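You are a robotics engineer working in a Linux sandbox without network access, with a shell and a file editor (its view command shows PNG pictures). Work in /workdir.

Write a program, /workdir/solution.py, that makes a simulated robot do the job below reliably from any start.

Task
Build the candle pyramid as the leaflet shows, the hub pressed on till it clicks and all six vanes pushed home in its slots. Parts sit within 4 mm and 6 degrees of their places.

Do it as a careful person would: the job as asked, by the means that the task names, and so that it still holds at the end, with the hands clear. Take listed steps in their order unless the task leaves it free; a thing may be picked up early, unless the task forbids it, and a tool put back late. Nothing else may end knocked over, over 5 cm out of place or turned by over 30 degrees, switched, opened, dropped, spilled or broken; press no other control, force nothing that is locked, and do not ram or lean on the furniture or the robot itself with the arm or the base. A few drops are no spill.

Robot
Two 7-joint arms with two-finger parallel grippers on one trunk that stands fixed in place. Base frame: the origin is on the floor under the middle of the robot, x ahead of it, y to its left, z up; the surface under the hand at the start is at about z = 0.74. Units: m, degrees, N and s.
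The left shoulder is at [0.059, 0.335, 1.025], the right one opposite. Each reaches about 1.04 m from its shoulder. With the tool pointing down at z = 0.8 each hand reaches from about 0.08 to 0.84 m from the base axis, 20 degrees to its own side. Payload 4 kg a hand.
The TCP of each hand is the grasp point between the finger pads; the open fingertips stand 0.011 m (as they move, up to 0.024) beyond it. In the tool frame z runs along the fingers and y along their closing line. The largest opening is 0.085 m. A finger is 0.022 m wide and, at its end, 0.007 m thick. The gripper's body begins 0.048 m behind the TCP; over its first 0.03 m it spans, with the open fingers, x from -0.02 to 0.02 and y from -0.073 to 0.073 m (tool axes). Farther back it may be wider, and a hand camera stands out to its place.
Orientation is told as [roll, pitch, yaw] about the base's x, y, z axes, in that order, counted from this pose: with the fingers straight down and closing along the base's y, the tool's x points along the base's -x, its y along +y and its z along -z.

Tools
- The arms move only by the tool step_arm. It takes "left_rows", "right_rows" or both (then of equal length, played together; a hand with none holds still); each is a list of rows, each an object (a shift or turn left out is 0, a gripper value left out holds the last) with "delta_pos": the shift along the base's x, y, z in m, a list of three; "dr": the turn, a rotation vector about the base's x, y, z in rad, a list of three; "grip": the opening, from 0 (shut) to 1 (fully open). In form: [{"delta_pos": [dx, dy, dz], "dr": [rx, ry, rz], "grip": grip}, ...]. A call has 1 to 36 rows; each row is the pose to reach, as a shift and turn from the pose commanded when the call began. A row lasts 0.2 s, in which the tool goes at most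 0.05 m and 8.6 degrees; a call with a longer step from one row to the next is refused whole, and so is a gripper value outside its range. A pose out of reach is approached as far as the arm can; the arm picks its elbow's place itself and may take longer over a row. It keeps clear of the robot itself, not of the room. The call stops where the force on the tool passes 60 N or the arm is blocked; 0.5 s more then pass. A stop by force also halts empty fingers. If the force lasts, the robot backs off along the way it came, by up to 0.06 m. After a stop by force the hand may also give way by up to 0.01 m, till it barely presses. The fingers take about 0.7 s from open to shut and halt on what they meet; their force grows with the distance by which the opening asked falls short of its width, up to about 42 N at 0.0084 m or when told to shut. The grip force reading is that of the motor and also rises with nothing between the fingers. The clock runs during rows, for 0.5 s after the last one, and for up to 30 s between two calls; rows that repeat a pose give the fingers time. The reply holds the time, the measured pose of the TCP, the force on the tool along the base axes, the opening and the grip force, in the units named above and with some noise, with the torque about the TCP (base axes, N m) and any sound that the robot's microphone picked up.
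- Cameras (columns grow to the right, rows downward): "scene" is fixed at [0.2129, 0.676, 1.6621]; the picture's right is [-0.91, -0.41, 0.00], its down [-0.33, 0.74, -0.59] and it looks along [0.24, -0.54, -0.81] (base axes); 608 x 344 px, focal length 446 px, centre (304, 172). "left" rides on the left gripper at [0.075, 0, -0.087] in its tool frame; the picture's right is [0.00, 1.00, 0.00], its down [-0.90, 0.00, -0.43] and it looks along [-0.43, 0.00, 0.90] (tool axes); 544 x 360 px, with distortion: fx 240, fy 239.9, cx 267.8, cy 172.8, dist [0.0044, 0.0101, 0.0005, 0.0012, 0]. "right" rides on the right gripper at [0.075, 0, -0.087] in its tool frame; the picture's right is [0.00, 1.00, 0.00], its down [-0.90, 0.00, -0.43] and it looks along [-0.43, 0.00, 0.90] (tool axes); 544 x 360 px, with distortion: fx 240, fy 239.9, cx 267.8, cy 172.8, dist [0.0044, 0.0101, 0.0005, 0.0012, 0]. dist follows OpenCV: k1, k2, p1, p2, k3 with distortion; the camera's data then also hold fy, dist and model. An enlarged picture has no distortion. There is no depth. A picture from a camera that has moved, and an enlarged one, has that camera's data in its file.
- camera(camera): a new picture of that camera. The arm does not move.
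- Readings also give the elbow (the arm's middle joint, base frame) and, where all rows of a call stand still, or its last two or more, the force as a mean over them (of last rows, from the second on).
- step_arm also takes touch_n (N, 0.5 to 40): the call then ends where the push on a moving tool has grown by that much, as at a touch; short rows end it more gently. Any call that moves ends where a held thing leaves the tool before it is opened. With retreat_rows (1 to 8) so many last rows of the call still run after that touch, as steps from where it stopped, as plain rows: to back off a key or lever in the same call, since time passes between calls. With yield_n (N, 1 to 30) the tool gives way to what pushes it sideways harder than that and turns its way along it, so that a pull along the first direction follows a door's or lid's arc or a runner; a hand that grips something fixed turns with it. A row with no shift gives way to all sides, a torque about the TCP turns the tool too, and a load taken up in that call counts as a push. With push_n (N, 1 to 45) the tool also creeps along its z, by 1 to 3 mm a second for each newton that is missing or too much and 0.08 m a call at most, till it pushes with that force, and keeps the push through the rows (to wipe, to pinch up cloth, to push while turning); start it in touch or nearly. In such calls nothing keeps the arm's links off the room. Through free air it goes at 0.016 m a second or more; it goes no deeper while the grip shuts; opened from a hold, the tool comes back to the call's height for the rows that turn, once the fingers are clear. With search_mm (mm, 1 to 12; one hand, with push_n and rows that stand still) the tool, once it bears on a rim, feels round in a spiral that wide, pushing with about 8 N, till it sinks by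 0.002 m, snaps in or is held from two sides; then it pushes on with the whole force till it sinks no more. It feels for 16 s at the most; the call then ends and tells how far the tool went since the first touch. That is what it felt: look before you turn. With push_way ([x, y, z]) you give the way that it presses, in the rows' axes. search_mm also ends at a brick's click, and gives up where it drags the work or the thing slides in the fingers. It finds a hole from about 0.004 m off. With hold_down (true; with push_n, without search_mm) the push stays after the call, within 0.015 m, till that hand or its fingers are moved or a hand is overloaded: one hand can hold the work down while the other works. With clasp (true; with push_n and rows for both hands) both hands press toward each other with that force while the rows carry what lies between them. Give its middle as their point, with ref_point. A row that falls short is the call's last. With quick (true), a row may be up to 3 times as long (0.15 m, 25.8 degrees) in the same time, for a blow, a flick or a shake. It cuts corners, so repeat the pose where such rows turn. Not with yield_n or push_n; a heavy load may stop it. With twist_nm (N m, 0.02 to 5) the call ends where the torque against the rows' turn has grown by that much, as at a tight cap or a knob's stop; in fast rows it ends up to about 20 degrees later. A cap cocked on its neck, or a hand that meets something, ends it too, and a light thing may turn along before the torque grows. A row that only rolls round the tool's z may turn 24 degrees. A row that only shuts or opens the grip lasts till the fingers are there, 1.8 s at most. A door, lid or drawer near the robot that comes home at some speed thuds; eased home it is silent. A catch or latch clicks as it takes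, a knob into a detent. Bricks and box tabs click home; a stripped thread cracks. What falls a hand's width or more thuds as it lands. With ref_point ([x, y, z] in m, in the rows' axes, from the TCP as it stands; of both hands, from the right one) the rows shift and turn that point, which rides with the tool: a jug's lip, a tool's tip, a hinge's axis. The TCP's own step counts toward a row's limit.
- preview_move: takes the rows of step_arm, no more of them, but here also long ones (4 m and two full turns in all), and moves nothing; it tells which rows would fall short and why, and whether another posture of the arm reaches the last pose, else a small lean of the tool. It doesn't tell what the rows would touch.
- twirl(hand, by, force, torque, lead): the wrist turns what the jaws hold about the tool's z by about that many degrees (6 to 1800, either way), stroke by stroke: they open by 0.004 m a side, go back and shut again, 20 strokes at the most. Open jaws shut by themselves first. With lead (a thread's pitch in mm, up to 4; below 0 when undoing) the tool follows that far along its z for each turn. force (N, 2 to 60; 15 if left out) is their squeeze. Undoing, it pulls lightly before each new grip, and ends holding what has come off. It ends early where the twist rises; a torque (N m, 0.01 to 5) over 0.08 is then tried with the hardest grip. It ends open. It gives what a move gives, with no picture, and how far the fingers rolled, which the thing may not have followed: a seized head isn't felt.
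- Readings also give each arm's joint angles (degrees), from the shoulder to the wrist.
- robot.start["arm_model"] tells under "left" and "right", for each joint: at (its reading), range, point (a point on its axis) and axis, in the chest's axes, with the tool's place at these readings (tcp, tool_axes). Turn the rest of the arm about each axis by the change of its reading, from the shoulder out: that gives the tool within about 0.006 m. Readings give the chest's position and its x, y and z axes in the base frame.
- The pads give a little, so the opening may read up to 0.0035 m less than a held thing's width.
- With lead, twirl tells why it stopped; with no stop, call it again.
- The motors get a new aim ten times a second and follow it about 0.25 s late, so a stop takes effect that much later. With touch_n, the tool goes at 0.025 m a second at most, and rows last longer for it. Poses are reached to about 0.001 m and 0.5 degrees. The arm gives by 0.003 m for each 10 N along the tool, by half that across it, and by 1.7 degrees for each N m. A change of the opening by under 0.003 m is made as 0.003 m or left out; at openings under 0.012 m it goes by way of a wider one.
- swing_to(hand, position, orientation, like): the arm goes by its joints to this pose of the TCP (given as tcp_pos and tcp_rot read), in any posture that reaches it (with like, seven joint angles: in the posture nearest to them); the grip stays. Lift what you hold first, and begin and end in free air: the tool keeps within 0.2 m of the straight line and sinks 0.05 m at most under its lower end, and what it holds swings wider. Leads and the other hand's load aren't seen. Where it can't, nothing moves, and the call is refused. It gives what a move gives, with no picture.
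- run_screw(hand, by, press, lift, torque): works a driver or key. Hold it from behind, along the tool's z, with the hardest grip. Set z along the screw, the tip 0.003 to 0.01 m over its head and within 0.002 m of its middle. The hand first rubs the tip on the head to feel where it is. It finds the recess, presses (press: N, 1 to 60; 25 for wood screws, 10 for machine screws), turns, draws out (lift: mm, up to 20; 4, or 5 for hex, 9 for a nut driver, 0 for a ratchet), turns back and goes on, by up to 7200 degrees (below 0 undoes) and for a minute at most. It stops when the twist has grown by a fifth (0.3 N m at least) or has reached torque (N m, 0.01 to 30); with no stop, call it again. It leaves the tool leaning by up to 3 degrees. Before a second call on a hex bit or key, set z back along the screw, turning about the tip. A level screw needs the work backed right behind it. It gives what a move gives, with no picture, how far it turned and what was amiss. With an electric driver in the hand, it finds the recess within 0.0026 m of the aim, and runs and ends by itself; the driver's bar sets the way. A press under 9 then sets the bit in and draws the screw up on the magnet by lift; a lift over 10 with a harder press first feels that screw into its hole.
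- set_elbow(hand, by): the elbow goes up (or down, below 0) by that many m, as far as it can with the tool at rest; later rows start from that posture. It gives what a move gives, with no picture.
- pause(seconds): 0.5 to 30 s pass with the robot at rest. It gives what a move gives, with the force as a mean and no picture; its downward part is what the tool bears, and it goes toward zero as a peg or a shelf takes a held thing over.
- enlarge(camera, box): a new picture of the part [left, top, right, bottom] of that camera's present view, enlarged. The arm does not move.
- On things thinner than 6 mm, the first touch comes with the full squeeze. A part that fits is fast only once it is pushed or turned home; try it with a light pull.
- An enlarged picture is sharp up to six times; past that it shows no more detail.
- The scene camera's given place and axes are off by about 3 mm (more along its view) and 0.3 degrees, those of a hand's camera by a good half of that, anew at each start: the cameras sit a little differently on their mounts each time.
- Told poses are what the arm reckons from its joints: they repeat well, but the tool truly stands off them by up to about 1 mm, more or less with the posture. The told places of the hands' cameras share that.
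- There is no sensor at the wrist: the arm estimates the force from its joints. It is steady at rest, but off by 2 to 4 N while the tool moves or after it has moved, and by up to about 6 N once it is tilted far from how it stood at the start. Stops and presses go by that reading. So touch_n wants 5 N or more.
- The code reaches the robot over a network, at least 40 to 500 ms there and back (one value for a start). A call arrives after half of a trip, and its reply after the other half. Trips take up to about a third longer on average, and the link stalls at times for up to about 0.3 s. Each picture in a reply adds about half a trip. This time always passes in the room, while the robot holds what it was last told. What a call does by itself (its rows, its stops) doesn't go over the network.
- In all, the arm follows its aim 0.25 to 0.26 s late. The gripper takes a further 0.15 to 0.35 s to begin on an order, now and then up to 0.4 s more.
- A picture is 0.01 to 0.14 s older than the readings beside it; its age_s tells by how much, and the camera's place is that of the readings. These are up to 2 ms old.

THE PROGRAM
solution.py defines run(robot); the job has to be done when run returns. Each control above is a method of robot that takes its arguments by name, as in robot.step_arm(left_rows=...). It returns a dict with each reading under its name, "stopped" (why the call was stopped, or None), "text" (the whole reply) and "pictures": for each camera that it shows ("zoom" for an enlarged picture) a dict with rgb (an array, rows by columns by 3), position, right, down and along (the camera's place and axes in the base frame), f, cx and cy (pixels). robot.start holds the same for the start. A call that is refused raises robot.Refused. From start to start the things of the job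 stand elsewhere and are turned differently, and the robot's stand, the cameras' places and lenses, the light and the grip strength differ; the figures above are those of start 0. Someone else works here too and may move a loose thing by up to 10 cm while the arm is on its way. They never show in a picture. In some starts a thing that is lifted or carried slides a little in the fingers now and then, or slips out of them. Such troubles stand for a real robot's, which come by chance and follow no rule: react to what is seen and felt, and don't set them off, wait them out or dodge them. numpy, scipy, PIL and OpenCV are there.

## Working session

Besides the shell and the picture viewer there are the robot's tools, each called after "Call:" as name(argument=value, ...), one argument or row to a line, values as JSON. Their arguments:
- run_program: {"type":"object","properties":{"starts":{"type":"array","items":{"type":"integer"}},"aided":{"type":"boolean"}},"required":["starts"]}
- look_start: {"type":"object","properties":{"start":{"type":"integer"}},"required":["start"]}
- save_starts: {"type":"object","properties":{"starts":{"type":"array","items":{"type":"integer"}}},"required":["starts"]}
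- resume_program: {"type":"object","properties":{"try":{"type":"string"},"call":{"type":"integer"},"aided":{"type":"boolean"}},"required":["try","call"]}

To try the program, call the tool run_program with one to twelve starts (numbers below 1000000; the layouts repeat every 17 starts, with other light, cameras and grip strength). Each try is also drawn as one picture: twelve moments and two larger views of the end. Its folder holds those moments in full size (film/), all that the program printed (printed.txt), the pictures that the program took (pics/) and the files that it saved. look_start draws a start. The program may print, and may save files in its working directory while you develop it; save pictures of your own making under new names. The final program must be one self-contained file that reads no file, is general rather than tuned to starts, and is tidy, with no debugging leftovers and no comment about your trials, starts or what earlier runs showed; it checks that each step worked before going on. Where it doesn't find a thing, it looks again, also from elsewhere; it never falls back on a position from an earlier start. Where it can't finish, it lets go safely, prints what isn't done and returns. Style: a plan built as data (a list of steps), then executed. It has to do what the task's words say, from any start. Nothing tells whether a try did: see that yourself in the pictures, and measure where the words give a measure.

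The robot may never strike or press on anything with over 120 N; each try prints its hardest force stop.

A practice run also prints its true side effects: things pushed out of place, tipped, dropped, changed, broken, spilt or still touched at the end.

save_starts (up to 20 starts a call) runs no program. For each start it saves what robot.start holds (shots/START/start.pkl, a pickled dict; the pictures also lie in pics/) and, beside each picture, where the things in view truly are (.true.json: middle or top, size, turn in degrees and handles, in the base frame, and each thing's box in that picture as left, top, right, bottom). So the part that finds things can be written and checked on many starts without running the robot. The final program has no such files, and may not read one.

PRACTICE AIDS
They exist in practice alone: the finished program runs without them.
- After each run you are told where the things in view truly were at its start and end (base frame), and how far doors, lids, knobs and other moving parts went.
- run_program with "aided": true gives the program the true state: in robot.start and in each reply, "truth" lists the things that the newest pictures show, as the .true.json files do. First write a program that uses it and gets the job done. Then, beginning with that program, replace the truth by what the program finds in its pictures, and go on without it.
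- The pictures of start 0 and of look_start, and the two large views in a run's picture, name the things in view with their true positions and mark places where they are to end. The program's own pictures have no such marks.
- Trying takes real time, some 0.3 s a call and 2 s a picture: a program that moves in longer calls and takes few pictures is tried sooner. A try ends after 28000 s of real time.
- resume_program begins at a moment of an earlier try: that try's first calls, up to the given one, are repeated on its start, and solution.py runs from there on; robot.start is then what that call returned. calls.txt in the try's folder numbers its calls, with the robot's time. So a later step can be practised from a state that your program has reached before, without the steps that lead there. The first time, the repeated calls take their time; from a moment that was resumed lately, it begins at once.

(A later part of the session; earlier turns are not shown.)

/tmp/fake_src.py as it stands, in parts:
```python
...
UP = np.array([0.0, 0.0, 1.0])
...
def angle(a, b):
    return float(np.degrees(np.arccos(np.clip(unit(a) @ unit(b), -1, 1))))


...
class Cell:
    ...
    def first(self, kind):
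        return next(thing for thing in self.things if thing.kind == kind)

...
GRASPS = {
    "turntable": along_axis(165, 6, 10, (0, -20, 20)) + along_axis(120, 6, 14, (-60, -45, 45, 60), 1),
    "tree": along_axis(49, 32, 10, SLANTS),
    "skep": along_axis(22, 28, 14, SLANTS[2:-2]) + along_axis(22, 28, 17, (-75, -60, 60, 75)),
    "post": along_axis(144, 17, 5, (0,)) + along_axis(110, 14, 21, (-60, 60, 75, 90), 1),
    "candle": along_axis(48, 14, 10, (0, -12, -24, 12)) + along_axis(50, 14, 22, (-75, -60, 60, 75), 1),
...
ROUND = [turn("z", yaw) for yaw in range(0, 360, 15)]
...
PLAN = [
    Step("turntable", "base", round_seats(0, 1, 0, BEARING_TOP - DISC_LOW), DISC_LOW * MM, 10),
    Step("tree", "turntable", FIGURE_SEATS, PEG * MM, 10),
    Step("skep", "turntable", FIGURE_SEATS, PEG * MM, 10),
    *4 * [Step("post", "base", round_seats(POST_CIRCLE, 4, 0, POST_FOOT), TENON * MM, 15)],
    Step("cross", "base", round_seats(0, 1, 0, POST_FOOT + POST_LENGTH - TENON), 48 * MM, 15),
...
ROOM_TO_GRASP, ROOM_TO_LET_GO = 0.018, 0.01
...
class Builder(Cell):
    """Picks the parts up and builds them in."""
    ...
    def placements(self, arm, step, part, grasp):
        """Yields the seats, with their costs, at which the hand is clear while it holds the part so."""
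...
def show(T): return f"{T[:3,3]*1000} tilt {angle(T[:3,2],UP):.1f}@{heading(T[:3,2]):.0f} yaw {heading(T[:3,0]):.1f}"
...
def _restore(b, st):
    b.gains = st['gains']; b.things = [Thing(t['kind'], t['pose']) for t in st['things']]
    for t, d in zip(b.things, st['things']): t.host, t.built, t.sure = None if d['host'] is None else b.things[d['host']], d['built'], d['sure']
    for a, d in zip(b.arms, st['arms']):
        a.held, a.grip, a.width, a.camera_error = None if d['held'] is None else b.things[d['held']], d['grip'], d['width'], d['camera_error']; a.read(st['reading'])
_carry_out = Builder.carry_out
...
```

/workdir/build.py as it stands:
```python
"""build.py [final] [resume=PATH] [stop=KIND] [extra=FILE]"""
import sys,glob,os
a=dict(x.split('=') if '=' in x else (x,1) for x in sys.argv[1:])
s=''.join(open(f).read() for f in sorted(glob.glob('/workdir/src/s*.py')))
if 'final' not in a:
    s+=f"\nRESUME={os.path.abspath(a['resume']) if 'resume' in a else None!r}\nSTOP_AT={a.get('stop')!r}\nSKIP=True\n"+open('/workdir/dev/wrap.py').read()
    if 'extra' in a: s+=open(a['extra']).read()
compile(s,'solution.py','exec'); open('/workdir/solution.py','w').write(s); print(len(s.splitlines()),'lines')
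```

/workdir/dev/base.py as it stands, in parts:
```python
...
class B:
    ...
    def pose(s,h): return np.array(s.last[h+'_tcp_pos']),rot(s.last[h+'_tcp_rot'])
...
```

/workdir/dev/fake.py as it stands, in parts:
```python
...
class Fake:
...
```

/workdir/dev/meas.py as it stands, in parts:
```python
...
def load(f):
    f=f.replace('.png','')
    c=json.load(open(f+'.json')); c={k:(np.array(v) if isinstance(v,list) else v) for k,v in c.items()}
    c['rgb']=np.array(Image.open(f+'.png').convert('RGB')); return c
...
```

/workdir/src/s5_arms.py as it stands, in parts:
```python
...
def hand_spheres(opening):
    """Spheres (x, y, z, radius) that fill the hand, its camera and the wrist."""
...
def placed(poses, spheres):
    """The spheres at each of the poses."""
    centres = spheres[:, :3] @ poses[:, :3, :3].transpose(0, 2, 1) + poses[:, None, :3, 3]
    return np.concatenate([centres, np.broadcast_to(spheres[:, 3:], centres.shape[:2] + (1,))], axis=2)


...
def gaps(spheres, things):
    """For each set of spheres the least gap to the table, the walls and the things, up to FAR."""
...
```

```bash
cd /workdir && cat runs/010_start0/log.txt | cut -c1-220 | tail -70; ls start0/pics
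```

```text
[43 113s c30] . step_arm left 1 0.27058823529411763  [0.4154, 0.5371, 0.9497] [-0.1, 44.8, 150.1] F [0.9, 1.2, 1.5] w 0.0232 q [-75  24 -17 118 -52  52 128] 
[44 116s c30] . step_arm left 10   [0.5393, 0.458, 0.9849] [-0.6, -1.0, 171.3] F [-1.4, 0.2, 1.0] w 0.0232 q [-4 29 18 80 -8 72 30] 
[45 116s c30] fit turntable q 0.47 n 573 views [45] moved [ 0.1   1.43 -0.16] [-0.51  0.26  0.1 ] -> [534.6  461.57 740.02] tilt 1.2@-10 yaw 171.6
[46 117s c30] . step_arm left 3   [0.5385, 0.4613, 0.9573] [0.0, -1.1, 171.6] F [-1.2, 0.2, 1.1] w 0.0232 q [-5 30 17 83 -9 69 31] 
[47 120s c30] . step_arm left 4  {'touch_n': 10} [0.5384, 0.4615, 0.9151] [0.0, -1.1, 171.6] F [-1.1, 0.4, 1.3] w 0.0232 q [ -5  33  16  87 -10  62  32] 
[48 121s c30] . step_arm left 1 0.0  [0.5389, 0.4605, 0.9153] [0.0, -1.1, 171.6] F [-0.8, 0.2, 1.2] w 0.0059 q [ -5  33  16  87 -10  62  32] 
[49 123s c30] . step_arm left 6   [0.5386, 0.4609, 0.9496] [0.0, -1.1, 171.6] F [-0.7, -1.9, -0.6] w 0.0059 q [-5 31 17 84 -9 68 31] 
[50 128s c31] . step_arm left 21   [0.3944, 0.0416, 1.1148] [0.4, 0.1, 176.2] F [-0.6, 0.4, 0.9] w 0.0059 q [ 43  17   4  73  -2  89 -35] 
[51 130s c31] . step_arm left 5   [0.3959, 0.0419, 0.9697] [-0.2, -0.3, 176.1] F [0.7, -1.3, 0.5] w 0.0059 q [ 43  22   3  93  -1  65 -35] 
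[52 130s c31] fit turntable q 0.55 n 474 views [52] moved [-1.4   0.35 -0.9 ] [ 0.06  0.1  -0.07] -> [393.45  43.04 793.8 ] tilt 0.5@-36 yaw 176.0
[52 130s c31] fit base q 0.70 n 506 views [52] moved [0.14 0.48 0.02] [ 0.   -0.01  0.01] -> [395.52  41.88 738.88] tilt 0.1@103 yaw -93.8
[53 131s c31] . step_arm left 2   [0.3966, 0.0411, 0.9545] [0.1, 0.4, 176.6] F [-0.2, -0.8, 0.3] w 0.0059 q [ 43  23   4  95  -1  62 -36] 
[54 134s c31] . step_arm left 11  {'touch_n': 8} [0.3977, 0.0416, 0.933] [-0.1, 0.2, 176.1] F [-0.7, 0.0, 2.1] w 0.0059 q [ 43  25   3  97  -1  58 -35] stopped in row 11 (left hand): the force on the tool changed by as m
[54 134s c31] touch turntable [ 0.95 -0.22 -1.8 ]
[55 136s c31] . step_arm left 8  {'push_n': 10} [0.3979, 0.0414, 0.933] [0.0, 0.2, 176.1] F [-1.7, 1.0, 9.6] w 0.0059 q [ 43  25   3  97  -1  58 -35] 
[55 136s c31] pushed turntable [ 1.15 -0.42 -1.8 ]
[56 136s c31] fit turntable q 0.62 n 464 views [56] moved [-1.59  0.17  1.14] [ 0.19  0.66 -0.16] -> [394.15  42.34 758.23] tilt 0.6@-23 yaw 175.9
[56 136s c31] fit base q 0.71 n 569 views [56] moved [-0.24 -0.03  0.06] [ 0.   -0.   -0.03] -> [395.28  41.85 738.94] tilt 0.1@106 yaw -93.8
[56 136s c31] held at [ 1.16 -0.4  -0.71] tilt 0.7@156 yaw -0.3
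[57 138s c31] . step_arm left 1 0.1764705882352941  [0.3978, 0.0415, 0.933] [-0.1, 0.2, 176.1] F [-0.6, 0.1, 1.8] w 0.0149 q [ 43  25   3  97  -1  58 -35] 
[58 140s c31] . step_arm left 6   [0.3978, 0.0418, 0.9988] [0.0, 0.3, 176.1] F [-2.8, 1.9, 1.1] w 0.0149 q [ 43  21   3  90  -1  69 -36] 
[59 140s c31] fit turntable q 0.50 n 569 views [59] moved [ 0.69  0.33 -0.47] [-0.39  0.5   0.06] -> [393.85  42.37 757.77] tilt 1.1@2 yaw 175.9
[59 140s c31] left at [ 1.46 -0.41 -1.17] tilt 1.1@-177 yaw -0.3
[59 140s c31] ===== STEP tree
[60 141s c31] . step_arm left 3   [0.377, 0.0418, 1.0481] [-0.2, -5.1, 179.8] F [-0.5, 1.6, -0.1] w 0.0149 q [ 42  20   3  82  -4  82 -38] 
[62 144s c31] . step_arm left 8   [0.2415, 0.0435, 0.9678] [0.3, 45.1, -179.9] F [0.4, -1.2, 1.1] w 0.0149 q [ 106   13   10  129   53   58 -134] 
[63 144s c32] fit_turned turntable q 0.42 n 965 views [61, 63] moved [ 0.14 -0.34  0.28] [ 0.16 -0.23 -0.13] -> [394.41  42.34 758.05] tilt 0.8@-8 yaw 175.8
[64 151s c32] . step_arm left 21   [0.6173, 0.3429, 0.9007] [-0.1, -5.2, 179.9] F [0.0, 0.0, 0.4] w 0.0149 q [ 18  48  40  69 -28  78  21] 
[66 155s c32] . step_arm left 15   [0.5971, 0.4407, 0.8322] [0.3, 45.2, 120.3] F [-1.8, 2.2, 1.8] w 0.0149 q [-33  50   3  90 -57  62 134] 
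[67 155s c32] search tree 15 0.62 [645.44 331.27 742.72] tilt 13.5@87 yaw -37.4
[67 155s c33] identify tree q 0.55 n 170 views [65, 67] moved [-0.7   3.86 -3.51] [12.62  3.77 37.97] -> [645.25 342.42 738.31] tilt 0.5@116 yaw -0.0
[68 161s c36] . step_arm left 1 0.5882352941176471  [0.5971, 0.441, 0.8325] [0.2, 45.2, 120.3] F [-1.6, 2.4, 1.8] w 0.0499 q [-33  50   3  90 -57  62 134] 
[69 165s c36] . step_arm left 16   [0.6342, 0.3046, 0.8575] [-0.4, -29.8, 75.3] F [-1.5, 1.8, 1.7] w 0.0499 q [40 52 43 80 -4 54 96] 
[70 165s c37] fit tree q 0.67 n 232 views [70] moved [1.37 0.74 0.71] [0.98 0.02 0.  ] -> [646.61 343.72 739.02] tilt 0.5@-114 yaw -0.0
[71 167s c37] . step_arm left 3   [0.6393, 0.3176, 0.8322] [-0.1, -30.2, 75.2] F [-0.7, 0.0, 1.4] w 0.0499 q [39 55 42 81 -4 51 96] 
[72 169s c37] . step_arm left 4  {'touch_n': 10} [0.6452, 0.3387, 0.7965] [-0.1, -30.9, 74.7] F [-1.3, 0.3, 1.4] w 0.0499 q [36 58 41 82 -4 46 96] 
[73 171s c37] . step_arm left 1 0.0  [0.6452, 0.3386, 0.7966] [-0.1, -30.9, 74.7] F [-1.3, 0.3, 1.9] w 0.0316 q [36 58 41 82 -4 46 96] 
[74 173s c37] . step_arm left 6   [0.6452, 0.3387, 0.832] [-0.1, -30.9, 74.8] F [-0.5, -1.6, 0.2] w 0.0316 q [37 55 43 81 -4 49 97] 
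[75 178s c37] . step_arm left 21   [0.4572, 0.0787, 0.8618] [3.9, -24.1, -171.2] F [-0.3, 0.9, -0.3] w 0.0316 q [ 48  53  50  80 -46  90  -1] 
[76 180s c37] . step_arm left 4   [0.4302, 0.0424, 0.8658] [-0.4, -30.8, -154.3] F [1.4, 0.7, -1.2] w 0.0316 q [ 49  54  51  81 -53  95 -16] 
[77 180s c37] fit tree q 0.57 n 134 views [77] moved [-0.94  0.94  0.41] [0.42 0.32 0.26] -> [423.69  41.39 808.63] tilt 1.3@-18 yaw 130.8
[77 180s c37] fit turntable q 0.42 n 424 views [77] moved [-0.24  0.67  0.44] [-0.32  0.26 -0.31] -> [393.71  42.43 758.5 ] tilt 1.1@10 yaw 175.5
[78 181s c37] . step_arm left 3   [0.4307, 0.0418, 0.8503] [0.2, -30.8, -154.7] F [0.5, 1.7, -0.3] w 0.0316 q [ 49  56  50  82 -53  94 -15] 
[79 183s c37] . step_arm left 9  {'touch_n': 8} [0.4309, 0.0416, 0.838] [0.3, -30.8, -154.7] F [1.0, 2.0, 0.7] w 0.0316 q [ 49  56  49  82 -54  92 -14] stopped in row 8 (left hand): the force on the tool changed by as mu
[79 183s c37] touch tree [ 0.47 -0.11  0.9 ]
[80 186s c37] . step_arm left 8  {'push_n': 10} [0.4314, 0.0416, 0.8375] [0.5, -30.8, -154.9] F [1.8, 2.2, 9.4] w 0.0316 q [ 48  56  49  82 -54  92 -14] 
[80 186s c37] pushed tree [ 0.97 -0.11  0.4 ]
[81 186s c37] fit tree q 0.59 n 167 views [81] moved [0.1  0.3  0.06] [ 0.25 -0.53  0.04] -> [425.62  40.35 780.36] tilt 0.3@10 yaw 130.7
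[81 186s c37] fit turntable q 0.24 n 330 views [81] moved [ 2.53  0.37 -0.19] [-0.25  1.    0.05] -> [394.42  42.35 758.36] tilt 2.1@12 yaw 175.5
[81 186s c37] TROUBLE the turntable is not where it was
[81 186s c37] Traceback (most recent call last):
  File "solution.py", line 1580, in run
    try: _run(robot)
         ~~~~^^^^^^^
  File "solution.py", line 1496, in run
    builder.carry_out(step)
    ~~~~~~~~~~~~~~~~~^^^^^^
  File "solution.py", line 1567, in _logged_step
    return _carry_out(self, step)
  File "solution.py", line 1489, in carry_out
    self.build_in(self.fetch(step), step)
    ~~~~~~~~~~~~~^^^^^^^^^^^^^^^^^^^^^^^^
  File "solution.py", line 1477, in build_in
    self.sight(arm, host, seat)
    ~~~~~~~~~~^^^^^^^^^^^^^^^^^
  File "solution.py", line 1437, in sight
    raise Trouble(f"the {host.kind} is not where it was")
<run_path>.Trouble: the turntable is not where it was

[81 186s c37] END
000_left.json
000_left.png
000_right.json
000_right.png
000_scene.json
000_scene.png
```

View /workdir/start0/pics/000_scene.png

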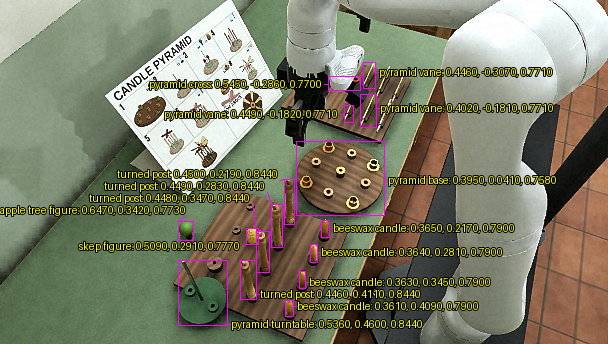

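```bash
cd /workdir/dev && ls ../runs/010_start0/*.pkl && cat > dbg2.py <<'EOF'
import fake
from fake import *
os.makedirs('/tmp/fake',exist_ok=True); os.chdir('/tmp/fake')
st=pickle.load(open('/workdir/runs/010_start0/state_38.pkl','rb'))
_S.update(start=st['start'],last=st['reading'],calls=0,views=0); f=Fake(st); b=Builder(f); f.b=b; fake._restore(b,st)
for step in PLAN[:2]: fake._carry_out(b,step)
step=PLAN[2]; part=b.first('skep'); print(show(part.pose))
for t in b.things: print(t.kind,show(t.pose),t.built)
for arm in b.arms:
    for g in GRASPS['skep']:
        pl=list(b.placements(arm,step,part,g))
        tools=np.array([part.pose@own@g.pose for own in ROUND])
        gp=gaps(placed(tools,hand_spheres(g.width+ROOM_TO_GRASP)),b.things)*1000
        gp2=gaps(placed(tools,hand_spheres(g.width+ROOM_TO_GRASP)),[])*1000
        print(arm.side,'lean %.0f'%angle(-g.pose[:3,2],UP),len(pl),pl[0][1] if pl else None,'pick gaps',gp.max().round(1),(gp>0.5).sum(),gp2.max().round(1))
EOF
python3 dbg2.py
```

```text
../runs/010_start0/fits.pkl
../runs/010_start0/state_38.pkl
../runs/010_start0/state_59.pklTraceback (most recent call last):
  File "/workdir/dev/dbg2.py", line 5, in <module>
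    _S.update(start=st['start'],last=st['reading'],calls=0,views=0); f=Fake(st); b=Builder(f); f.b=b; fake._restore(b,st)
    ^^
NameError: name '_S' is not defined
```

```bash
cd /workdir/dev && sed -i 's/^_S.update/fake._S.update/' dbg2.py && python3 dbg2.py
```

```text
[527.43 292.29 782.61] tilt 119.1@-173 yaw -35.3
leaflet [687.67  41.23 740.13] tilt 0.0@85 yaw -8.4 False
post tray [449.47 315.2  755.03] tilt 0.0@-109 yaw -88.9 False
post [447.71 411.19 756.05] tilt 0.0@-109 yaw -88.9 False
post [448.88 347.2  756.04] tilt 0.0@-109 yaw -88.9 False
post [450.06 283.21 756.03] tilt 0.0@-109 yaw -88.9 False
post [451.23 219.22 756.02] tilt 0.0@-109 yaw -88.9 False
candle [362.72 409.63 755.04] tilt 0.0@-109 yaw -88.9 False
candle [363.9  345.64 755.03] tilt 0.0@-109 yaw -88.9 False
candle [365.07 281.65 755.02] tilt 0.0@-109 yaw -88.9 False
candle [366.25 217.66 755.02] tilt 0.0@-109 yaw -88.9 False
vane tray [ 544.04 -289.27  754.95] tilt 0.0@142 yaw -91.4 False
cross [ 544.04 -289.27  764.95] tilt 0.0@142 yaw -91.4 False
vane [ 447.85 -255.85  762.43] tilt 90.0@179 yaw -91.4 False
vane [ 400.87 -254.67  762.43] tilt 90.0@179 yaw -91.4 False
vane [ 353.88 -253.49  762.42] tilt 90.0@179 yaw -91.4 False
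vane [ 450.98 -130.89  762.42] tilt 90.0@179 yaw -91.4 False
vane [ 404.   -129.71  762.41] tilt 90.0@179 yaw -91.4 False
vane [ 357.01 -128.53  762.41] tilt 90.0@179 yaw -91.4 False
base [395.38  41.4  738.87] tilt 0.1@97 yaw -93.8 False
hub [ 565.15 -152.92  758.17] tilt 23.7@-42 yaw 19.6 False
turntable [395.43  41.42 748.9 ] tilt 0.1@100 yaw 176.2 True
tree [425.33  39.43 765.94] tilt 0.1@107 yaw -93.8 True
skep [527.43 292.29 782.61] tilt 119.1@-173 yaw -35.3 False
left lean 45 6 0.43349999904833963 pick gaps -19.0 0 -0.6
left lean 30 7 0.3088233339508988 pick gaps -29.4 0 -29.4
left lean 15 2 2.0293240250873437 pick gaps -103.4 0 -103.4
left lean 0 0 None pick gaps -181.9 0 -181.9
left lean 15 0 None pick gaps -103.4 0 -103.4
left lean 30 0 None pick gaps -70.7 0 -70.7
left lean 45 5 1.078841857836467 pick gaps -41.6 0 -41.6
left lean 75 0 None pick gaps -21.3 0 19.9
left lean 60 6 0.537494044175576 pick gaps -16.2 0 19.0
left lean 60 6 1.8328151674147848 pick gaps -22.4 0 -5.3
left lean 75 8 1.900789190995123 pick gaps -20.9 0 19.9
right lean 45 7 0.4499817703730426 pick gaps -19.0 0 -0.6
right lean 30 7 0.49498151788253913 pick gaps -29.4 0 -29.4
right lean 15 2 2.376598480802308 pick gaps -103.4 0 -103.4
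right lean 0 0 None pick gaps -181.9 0 -181.9
right lean 15 0 None pick gaps -103.4 0 -103.4
right lean 30 0 None pick gaps -70.7 0 -70.7
right lean 45 7 0.8250105905163315 pick gaps -41.6 0 -41.6
right lean 75 0 None pick gaps -21.3 0 19.9
right lean 60 9 0.5551818221474387 pick gaps -16.2 0 19.0
right lean 60 9 1.583592805696757 pick gaps -22.4 0 -5.3
right lean 75 9 2.1390100031072157 pick gaps -20.9 0 19.9
```

```bash
cd /workdir && python3 build.py
```

```text
1596 lines
```

Call:
run_program(
  starts=[0,18,21],
)

```text
start 0: the program ran to its end; ended at 193 s after 95 calls; force stops 0; side effects: none; picture: runs/011_start0/film.png
truly, at the start (base frame, m): pyramid base middle [0.395, 0.041, 0.758], turned -4.0 degrees; pyramid turntable middle [0.536, 0.46, 0.844], turned 172.0 degrees; skep figure middle [0.509, 0.291, 0.777], turned -65.0 degrees; apple tree figure middle [0.647, 0.342, 0.773], turned -171.0 degrees; turned post middle [0.446, 0.411, 0.844], turned -89.0 degrees; beeswax candle middle [0.361, 0.409, 0.79], turned -89.0 degrees; turned post middle [0.448, 0.347, 0.844], turned -89.0 degrees; beeswax candle middle [0.363, 0.345, 0.79], turned -89.0 degrees; turned post middle [0.449, 0.283, 0.844], turned -89.0 degrees; beeswax candle middle [0.364, 0.281, 0.79], turned -89.0 degrees; turned post middle [0.45, 0.219, 0.844], turned -89.0 degrees; beeswax candle middle [0.365, 0.217, 0.79], turned -89.0 degrees; pyramid cross middle [0.545, -0.286, 0.77], turned -91.0 degrees; pyramid vane middle [0.449, -0.182, 0.771], turned -91.0 degrees; pyramid vane middle [0.446, -0.307, 0.771], turned -91.0 degrees; pyramid vane middle [0.402, -0.181, 0.771], turned -91.0 degrees
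truly, at the end (base frame, m): pyramid base middle [0.395, 0.041, 0.758], turned -4.0 degrees; pyramid turntable middle [0.396, 0.041, 0.862], turned 175.0 degrees; skep figure middle [0.509, 0.291, 0.777], turned -65.0 degrees; apple tree figure middle [0.426, 0.039, 0.815], turned -41.0 degrees; turned post middle [0.446, 0.411, 0.844], turned -89.0 degrees; beeswax candle middle [0.361, 0.409, 0.79], turned -89.0 degrees; turned post middle [0.448, 0.347, 0.844], turned -89.0 degrees; beeswax candle middle [0.363, 0.345, 0.79], turned -89.0 degrees; turned post middle [0.449, 0.283, 0.844], turned -89.0 degrees; beeswax candle middle [0.364, 0.281, 0.79], turned -89.0 degrees; turned post middle [0.45, 0.219, 0.844], turned -89.0 degrees; beeswax candle middle [0.365, 0.217, 0.79], turned -89.0 degrees; pyramid cross middle [0.545, -0.286, 0.77], turned -91.0 degrees; pyramid vane middle [0.449, -0.182, 0.771], turned -91.0 degrees; pyramid vane middle [0.446, -0.307, 0.771], turned -91.0 degrees; pyramid vane middle [0.402, -0.181, 0.771], turned -91.0 degrees
.carry_out(step)
    ~~~~~~~~~~~~~~~~~^^^^^^
  File "solution.py", line 1580, in _logged_step
    return _carry_out(self, step)
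  File "solution.py", line 1502, in carry_out
    self.build_in(self.fetch(step), step)
                  ~~~~~~~~~~^^^^^^
  File "solution.py", line 1410, in fetch
    raise Trouble(f"no grasp of the {step.kind} is free")
<run_path>.Trouble: no grasp of the skep is free

start 18: the program ran to its end; ended at 248 s after 121 calls; force stops 0; side effects: none; picture: runs/011_start18/film.png
truly, at the start (base frame, m): pyramid base middle [0.468, 0.0, 0.758], turned 96.0 degrees; pyramid turntable middle [0.466, 0.531, 0.844], turned 72.0 degrees; skep figure middle [0.561, 0.483, 0.762], turned -38.0 degrees; apple tree figure middle [0.636, 0.289, 0.773], turned -114.0 degrees; turned post middle [0.463, 0.435, 0.844], turned -96.0 degrees; beeswax candle middle [0.378, 0.444, 0.79], turned -96.0 degrees; turned post middle [0.456, 0.371, 0.844], turned -96.0 degrees; beeswax candle middle [0.371, 0.38, 0.79], turned -96.0 degrees; turned post middle [0.449, 0.308, 0.844], turned -96.0 degrees; beeswax candle middle [0.365, 0.317, 0.79], turned -96.0 degrees; turned post middle [0.442, 0.244, 0.844], turned -96.0 degrees; beeswax candle middle [0.358, 0.253, 0.79], turned -96.0 degrees; pyramid cross middle [0.472, -0.325, 0.77], turned -81.0 degrees; pyramid vane middle [0.359, -0.24, 0.771], turned -81.0 degrees; pyramid vane middle [0.379, -0.363, 0.771], turned -81.0 degrees; pyramid vane middle [0.313, -0.247, 0.771], turned -81.0 degrees
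truly, at the end (base frame, m): pyramid base middle [0.468, 0.0, 0.758], turned 96.0 degrees; pyramid turntable middle [0.466, -0.002, 0.862], turned -92.0 degrees; skep figure middle [0.613, 0.142, 0.753], turned 83.0 degrees; apple tree figure middle [0.464, -0.032, 0.815], turned 78.0 degrees; turned post middle [0.419, -0.033, 0.776], turned -147.0 degrees; beeswax candle middle [0.378, 0.444, 0.79], turned -96.0 degrees; turned post middle [0.456, 0.371, 0.844], turned -96.0 degrees; beeswax candle middle [0.371, 0.38, 0.79], turned -96.0 degrees; turned post middle [0.449, 0.308, 0.844], turned -96.0 degrees; beeswax candle middle [0.365, 0.317, 0.79], turned -96.0 degrees; turned post middle [0.442, 0.244, 0.844], turned -96.0 degrees; beeswax candle middle [0.358, 0.253, 0.79], turned -96.0 degrees; pyramid cross middle [0.472, -0.325, 0.77], turned -81.0 degrees; pyramid vane middle [0.359, -0.24, 0.771], turned -81.0 degrees; pyramid vane middle [0.379, -0.363, 0.771], turned -81.0 degrees; pyramid vane middle [0.313, -0.247, 0.771], turned -81.0 degrees
^^^^^^^^^^^^^^^^^^
  File "solution.py", line 1473, in build_in
    self.play(arm, way[1].poses)
    ~~~~~~~~~^^^^^^^^^^^^^^^^^^^
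  File "solution.py", line 1102, in play
    raise Trouble(f"the {arm.side} hand did not get through: {stop}")
<run_path>.Trouble: the left hand did not get through: stopped in row 18 (left hand): the held thing left the tool; the commanded pose is now the measured one

start 21: the program ran to its end; ended at 154 s after 71 calls; force stops 0; side effects: none; picture: runs/011_start21/film.png
truly, at the start (base frame, m): pyramid base middle [0.364, -0.021, 0.758], turned 4.0 degrees; pyramid turntable middle [0.529, 0.5, 0.838], turned 177.0 degrees; skep figure middle [0.461, 0.327, 0.777], turned 151.0 degrees; apple tree figure middle [0.578, 0.134, 0.773], turned 6.0 degrees; turned post middle [0.38, 0.407, 0.844], turned -89.0 degrees; beeswax candle middle [0.295, 0.405, 0.79], turned -89.0 degrees; turned post middle [0.381, 0.343, 0.844], turned -89.0 degrees; beeswax candle middle [0.296, 0.341, 0.79], turned -89.0 degrees; turned post middle [0.382, 0.279, 0.844], turned -89.0 degrees; beeswax candle middle [0.297, 0.277, 0.79], turned -89.0 degrees; turned post middle [0.384, 0.215, 0.844], turned -89.0 degrees; beeswax candle middle [0.299, 0.213, 0.79], turned -89.0 degrees; pyramid cross middle [0.546, -0.365, 0.77], turned -93.0 degrees; pyramid vane middle [0.453, -0.258, 0.771], turned -93.0 degrees; pyramid vane middle [0.447, -0.383, 0.771], turned -93.0 degrees; pyramid vane middle [0.407, -0.256, 0.771], turned -93.0 degrees
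truly, at the end (base frame, m): pyramid base middle [0.364, -0.021, 0.758], turned 4.0 degrees; pyramid turntable middle [0.365, -0.021, 0.862], turned 84.0 degrees; skep figure middle [0.461, 0.327, 0.777], turned 151.0 degrees; apple tree figure middle [0.578, 0.134, 0.773], turned 6.0 degrees; turned post middle [0.38, 0.407, 0.844], turned -89.0 degrees; beeswax candle middle [0.295, 0.405, 0.79], turned -89.0 degrees; turned post middle [0.381, 0.343, 0.844], turned -89.0 degrees; beeswax candle middle [0.296, 0.341, 0.79], turned -89.0 degrees; turned post middle [0.382, 0.279, 0.844], turned -89.0 degrees; beeswax candle middle [0.297, 0.277, 0.79], turned -89.0 degrees; turned post middle [0.384, 0.215, 0.844], turned -89.0 degrees; beeswax candle middle [0.299, 0.213, 0.79], turned -89.0 degrees; pyramid cross middle [0.546, -0.365, 0.77], turned -93.0 degrees; pyramid vane middle [0.453, -0.258, 0.771], turned -93.0 degrees; pyramid vane middle [0.447, -0.383, 0.771], turned -93.0 degrees; pyramid vane middle [0.407, -0.256, 0.771], turned -93.0 degrees
ep
    return _carry_out(self, step)
  File "solution.py", line 1502, in carry_out
    self.build_in(self.fetch(step), step)
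                  ~~~~~~~~~~^^^^^^
  File "solution.py", line 1407, in fetch
    self.inspect(part)
    ~~~~~~~~~~~~^^^^^^
  File "solution.py", line 1230, in inspect
    raise Trouble(f"the {thing.kind} is not where it was")
<run_path>.Trouble: the tree is not where it was
```

```bash
cd /workdir && for s in 0 18 21; do echo "== $s"; grep -v '\] \. ' runs/011_start$s/log.txt | grep -v '^  ' | sed -n '/STEP tree/,$p' | cut -c1-170; done
```

```text
== 0
[60 126s c15] ===== STEP tree
[64 132s c15] fit_turned turntable q 0.54 n 821 views [62, 64] moved [-0.88  0.43 -0.36] [-0.38 -0.62  0.23] -> [395.15  41.79 755.87] tilt 0.5@152 yaw -3.4
[68 139s c16] search tree 16 0.47 [646.96 336.89 740.26] tilt 7.4@101 yaw 166.1
[68 139s c17] identify tree q 0.50 n 179 views [66, 68] moved [-0.69  1.66 -1.65] [   3.36  -11.37 -165.47] -> [645.58 342.25 738.34] tilt 0.8@101 yaw 0.0
[71 146s c18] fit tree q 0.70 n 232 views [71] moved [1.12 0.86 0.34] [ 1.17 -0.04  0.  ] -> [646.71 343.77 738.68] tilt 0.5@-113 yaw 0.0
[78 160s c18] fit tree q 0.54 n 135 views [78] moved [-1.73  0.88 -0.49] [0.86 0.63 0.35] -> [422.52  40.88 809.56] tilt 0.9@-52 yaw 131.9
[78 160s c18] fit turntable q 0.78 n 325 views [78] moved [-0.46  0.28  0.27] [ 0.18  0.43 -0.21] -> [393.91  42.39 756.14] tilt 0.1@104 yaw -3.6
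[80 164s c18] touch tree [ 0.74  0.24 -0.93]
[81 166s c18] pushed tree [ 1.24 -0.26 -1.33]
[82 166s c18] fit tree q 0.63 n 172 views [82] moved [ 0.25 -0.14  0.43] [-0.61 -0.12 -0.18] -> [425.48  39.91 780.24] tilt 0.6@111 yaw 131.0
[82 166s c18] fit turntable q 0.64 n 250 views [82] moved [ 7.7  -0.78  0.55] [ 0.52  4.59 -0.77] -> [393.27  42.61 757.02] tilt 4.6@-6 yaw -4.4
[82 166s c18] held at [-0.37 -0.14  0.73] tilt 4.9@37 yaw 0.3
[85 170s c19] fit tree q 0.61 n 218 views [85] moved [-0.52  0.09  1.29] [0.02 0.49 0.01] -> [424.45  39.99 781.63] tilt 0.6@56 yaw 131.0
[85 170s c19] left at [0.44 0.67 2.04] tilt 4.4@37 yaw 0.3
[85 170s c19] ===== STEP skep
[90 182s c19] fit_turned turntable q 0.47 n 709 views [87, 90] moved [-7.22 -0.35 -0.36] [  6.21  -1.9  163.67] -> [394.69  41.67 756.33] tilt 0.2@-137 yaw 159.4
[95 192s c19] search skep 16 0.90 [515.5  279.43 763.47] tilt 79.1@129 yaw -151.8
[95 192s c21] identify skep q 0.29 n 200 views [92, 95] moved [ 3.11 -1.55  8.86] [  69.95  -25.48 -126.94] -> [497.45 299.31 756.37] tilt 23.8@-32 yaw 40.6
[95 192s c50] TROUBLE no grasp of the skep is free
[95 192s c50] Traceback (most recent call last):
<run_path>.Trouble: no grasp of the skep is free

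[95 192s c50] END
== 18
[62 131s c9] ===== STEP tree
[66 136s c9] fit_turned turntable q 0.69 n 818 views [64, 66] moved [-0.02 -0.21 -0.3 ] [0.17 0.06 0.02] -> [468.18   1.32 757.1 ] tilt 0.5@-63 yaw 5.9
[70 142s c10] search tree 16 0.50 [645.85 285.71 740.42] tilt 12.2@162 yaw 154.9
[70 142s c11] identify tree q 0.70 n 175 views [68, 70] moved [-2.91  0.77 -0.07] [ -9.6   11.78 109.92] -> [636.6  288.16 739.61] tilt 0.8@119 yaw -94.4
[74 155s c15] fit tree q 0.72 n 232 views [74] moved [ 0.98 -0.17  0.12] [ 0.13  0.35 -0.  ] -> [637.38 288.07 739.73] tilt 0.6@94 yaw -94.4
[80 166s c15] fit tree q 0.71 n 136 views [80] moved [-0.15  0.2   0.2 ] [1.87 0.84 0.52] -> [497.35   4.6  810.77] tilt 2.5@-64 yaw -158.8
[80 166s c15] fit turntable q 0.78 n 332 views [80] moved [ 0.37 -0.2   0.31] [-0.4   0.09 -0.12] -> [468.38   0.4  757.41] tilt 0.3@-1 yaw 5.8
[82 170s c15] touch tree [ 1.38  0.39 -0.56]
[83 172s c15] pushed tree [ 1.68 -0.01 -0.96]
[84 172s c15] fit tree q 0.65 n 172 views [84] moved [ 0.15 -0.02  0.45] [-0.14  0.18 -0.04] -> [500.16   3.41 781.74] tilt 0.4@5 yaw -159.5
[84 172s c15] fit turntable q 0.66 n 250 views [84] moved [7.4  0.44 0.69] [-0.38  4.36 -0.24] -> [467.87   0.17 758.44] tilt 4.7@4 yaw 5.5
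[84 172s c15] held at [-0.47 -0.03  0.86] tilt 4.3@-16 yaw 0.0
[87 176s c15] fit tree q 0.73 n 214 views [87] moved [-0.92  0.24  1.09] [-0.34  0.    0.01] -> [499.03   3.55 783.03] tilt 0.5@44 yaw -159.5
[87 176s c15] left at [ 0.63 -0.58  2.05] tilt 4.3@-21 yaw 0.0
[87 176s c15] ===== STEP skep
[92 187s c16] fit_turned turntable q 0.51 n 725 views [89, 92] moved [-7.    0.23 -0.66] [  7.25  -0.34 165.37] -> [468.76   1.13 757.44] tilt 0.3@-8 yaw 171.1
[97 201s c16] search skep 16 0.75 [561.33 479.58 743.34] tilt 8.9@96 yaw 176.6
[97 201s c17] identify skep q 0.43 n 215 views [95, 97] moved [ 0.45 -0.23 -2.29] [   1.87  -10.67 -176.13] -> [561.39 483.43 740.8 ] tilt 1.8@-88 yaw 0.0
[100 208s c18] fit skep q 0.55 n 180 views [100] moved [ 0.01  0.61 -0.45] [-1.64 -0.38 -0.01] -> [561.55 483.4  740.34] tilt 0.4@-149 yaw -0.0
[106 220s c18] fit skep q 0.54 n 90 views [106] moved [ 0.7   0.1  -0.09] [-0.05  0.83  0.08] -> [498.69  -3.3  811.53] tilt 1.1@8 yaw -68.8
[106 220s c18] fit turntable q 0.52 n 273 views [106] moved [-0.71 -0.72  0.25] [ 0.13 -0.27  0.6 ] -> [468.54   0.63 757.69] tilt 0.2@-75 yaw 171.7
[108 224s c18] touch skep [ 0.3  -0.46 -1.05]
[109 226s c18] pushed skep [ 1.2  -0.86 -1.45]
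[110 226s c18] fit skep q 0.55 n 127 views [110] moved [-0.07 -0.12 -0.39] [-0.72  0.68 -0.11] -> [499.15  -5.17 780.82] tilt 1.0@51 yaw -68.7
[110 226s c18] fit turntable q 0.47 n 173 views [110] moved [ 7.12 -2.26  0.11] [ 1.37  3.92 -0.31] -> [468.54   0.88 758.08] tilt 4.3@-21 yaw 171.4
[110 226s c18] held at [ 0.58 -0.97 -0.05] tilt 4.1@-147 yaw -0.2
[113 230s c18] fit skep q 0.11 n 180 views [113] moved [-0.89  2.8   0.32] [-2.84 -0.94  0.04] -> [498.36  -3.5  780.76] tilt 3.5@96 yaw -68.6
[113 230s c18] left at [ 0.54 -1.2  -0.48] tilt 4.1@-145 yaw -0.1
[113 230s c18] ===== STEP post
[116 236s c19] fit post q 0.67 n 249 views [116] moved [-1.01 -0.43 -0.03] [ 0.15  0.17 -0.  ] -> [462.95 435.35 756.08] tilt 0.2@-41 yaw -96.2
[121 248s c20] TROUBLE the left hand did not get through: stopped in row 18 (left hand): the held thing left the tool; the commanded pose is now the measured one
[121 248s c20] Traceback (most recent call last):
<run_path>.Trouble: the left hand did not get through: stopped in row 18 (left hand): the held thing left the tool; the commanded pose is now the measured one

[121 248s c20] END
== 21
[61 128s c8] ===== STEP tree
[66 139s c9] fit_turned turntable q 0.54 n 787 views [64, 66] moved [-1.81  1.12  1.61] [ -0.1    0.11 155.79] -> [363.78 -20.19 758.98] tilt 0.1@27 yaw 70.6
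[71 154s c9] search tree 0
[71 154s c9] TROUBLE the tree is not where it was
[71 154s c9] Traceback (most recent call last):
<run_path>.Trouble: the tree is not where it was

[71 154s c9] END
```

View /workdir/runs/011_start18/film.png

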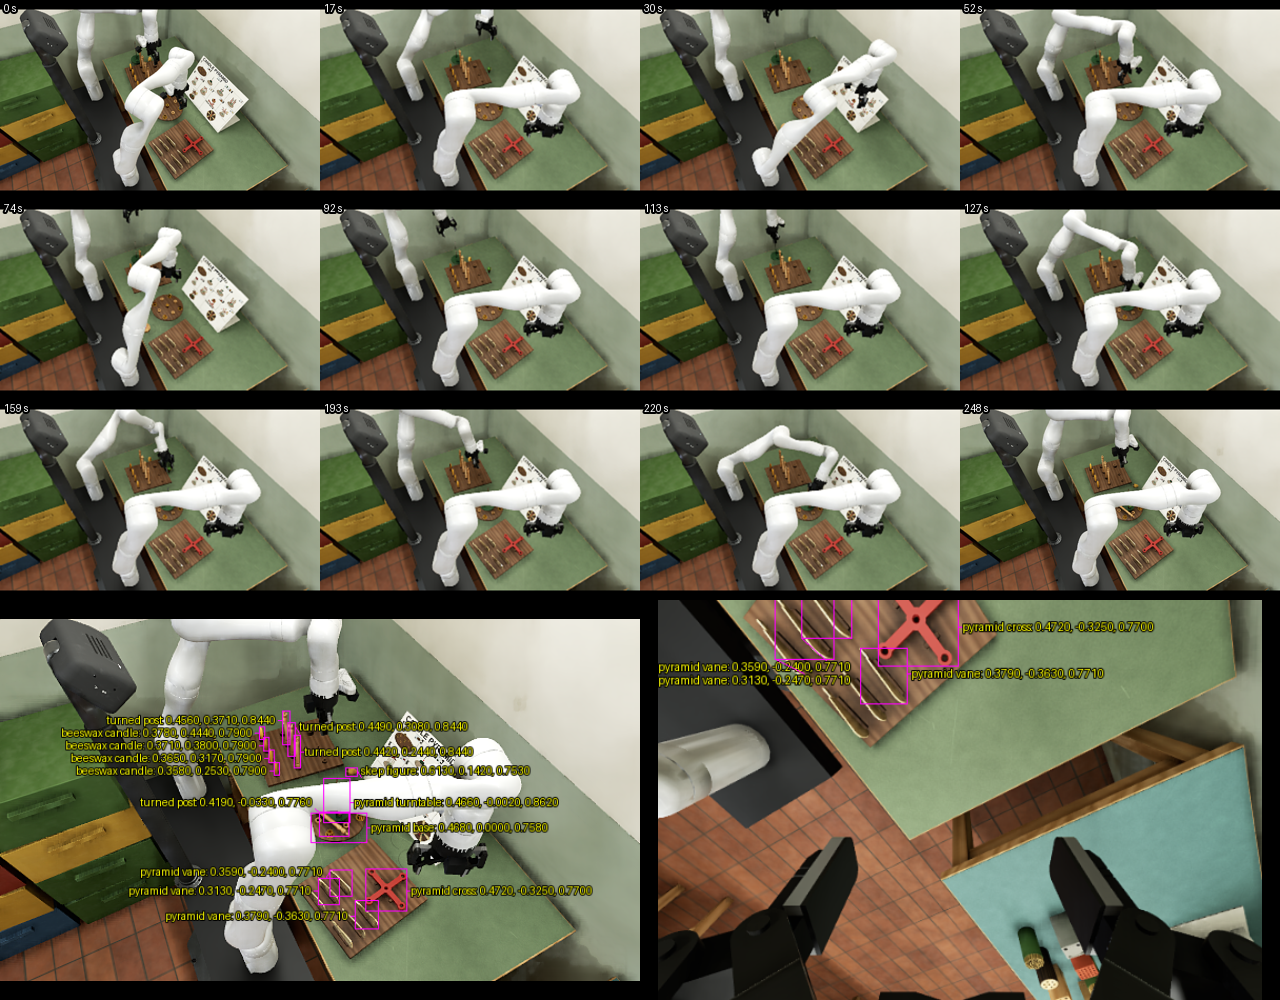

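```bash
cd /workdir && sed -n '/^\[104/,$p' runs/011_start18/log.txt | grep '\] \. ' | cut -c1-230; cd dev && python3 ov.py 011_start18 84 87 92 97 100 106 110 113 116
```

```text
[104 215s c18] . step_arm left 6   [0.561, 0.4903, 0.8098] [0.2, -29.8, -90.1] F [-0.8, -1.0, 0.7] w 0.0293 q [-27  54  10  74 -34  74 -40] 
[105 220s c18] . step_arm left 18   [0.505, -0.0008, 0.8457] [0.0, -30.3, -158.9] F [-0.6, 1.1, 1.3] w 0.0293 q [ 23  60  -5  54 -18  88 -43] 
[107 221s c18] . step_arm left 3   [0.5044, -0.0019, 0.8292] [0.3, -29.1, -158.8] F [0.5, 0.9, 1.8] w 0.0293 q [ 23  60  -4  56 -17  84 -43] 
[108 224s c18] . step_arm left 8  {'touch_n': 8} [0.5042, -0.0019, 0.8159] [0.3, -29.1, -158.8] F [0.6, 1.0, 1.2] w 0.0293 q [ 23  61  -4  57 -17  83 -42] stopped in row 8 (left hand): the force on the tool changed by as much as w
[109 226s c18] . step_arm left 8  {'push_n': 10} [0.5051, -0.0023, 0.8155] [0.4, -29.2, -158.9] F [-0.5, 1.9, 9.5] w 0.0293 q [ 23  61  -4  56 -18  83 -42] 
[111 228s c18] . step_arm left 1 0.44705882352941173  [0.5048, -0.0024, 0.8151] [0.3, -29.1, -158.8] F [0.2, 1.2, -0.5] w 0.038 q [ 23  61  -4  56 -18  83 -42] 
[112 230s c18] . step_arm left 6   [0.5362, 0.0111, 0.87] [0.3, -29.1, -158.8] F [-0.9, 0.3, 1.4] w 0.038 q [ 22  61  -4  45 -17  94 -44] 
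[114 232s c19] . step_arm left 1 0.411764705882353  [0.5362, 0.011, 0.87] [0.3, -29.1, -158.8] F [-1.0, 0.5, 1.5] w 0.0348 q [ 22  61  -4  45 -17  94 -44] 
[115 236s c19] . step_arm left 18   [0.4645, 0.4354, 0.9759] [0.3, -0.2, 143.9] F [0.4, 1.6, -1.4] w 0.0348 q [-21  19  -8  97   3  64  48] 
[117 238s c19] . step_arm left 3   [0.4631, 0.4348, 0.9465] [-0.2, 0.2, 143.4] F [0.7, 0.3, -0.8] w 0.0348 q [-21  21  -8 101   3  58  48] 
[118 240s c19] . step_arm left 4  {'touch_n': 10} [0.4635, 0.4351, 0.9051] [-0.2, -0.2, 143.9] F [0.7, 0.4, -0.2] w 0.0348 q [-20  24  -8 104   4  52  47] 
[119 242s c19] . step_arm left 1 0.0  [0.4635, 0.4351, 0.9052] [-0.2, -0.2, 143.9] F [0.6, 0.3, -0.2] w 0.0164 q [-20  24  -8 104   4  52  47] 
[120 244s c19] . step_arm left 6   [0.4637, 0.4351, 0.9406] [-0.2, -0.2, 143.9] F [1.3, -1.3, -1.5] w 0.0164 q [-20  21  -8 101   4  58  47] 
[121 248s c20] . step_arm left 21   [0.4609, 0.0686, 1.1073] [0.1, -0.3, 171.2] F [-0.7, 0.1, 0.1] w 0.0 q [ 24  24 -15  66   6  91 -29] stopped in row 18 (left hand): the held thing left the tool; the commanded pose is now the he
```

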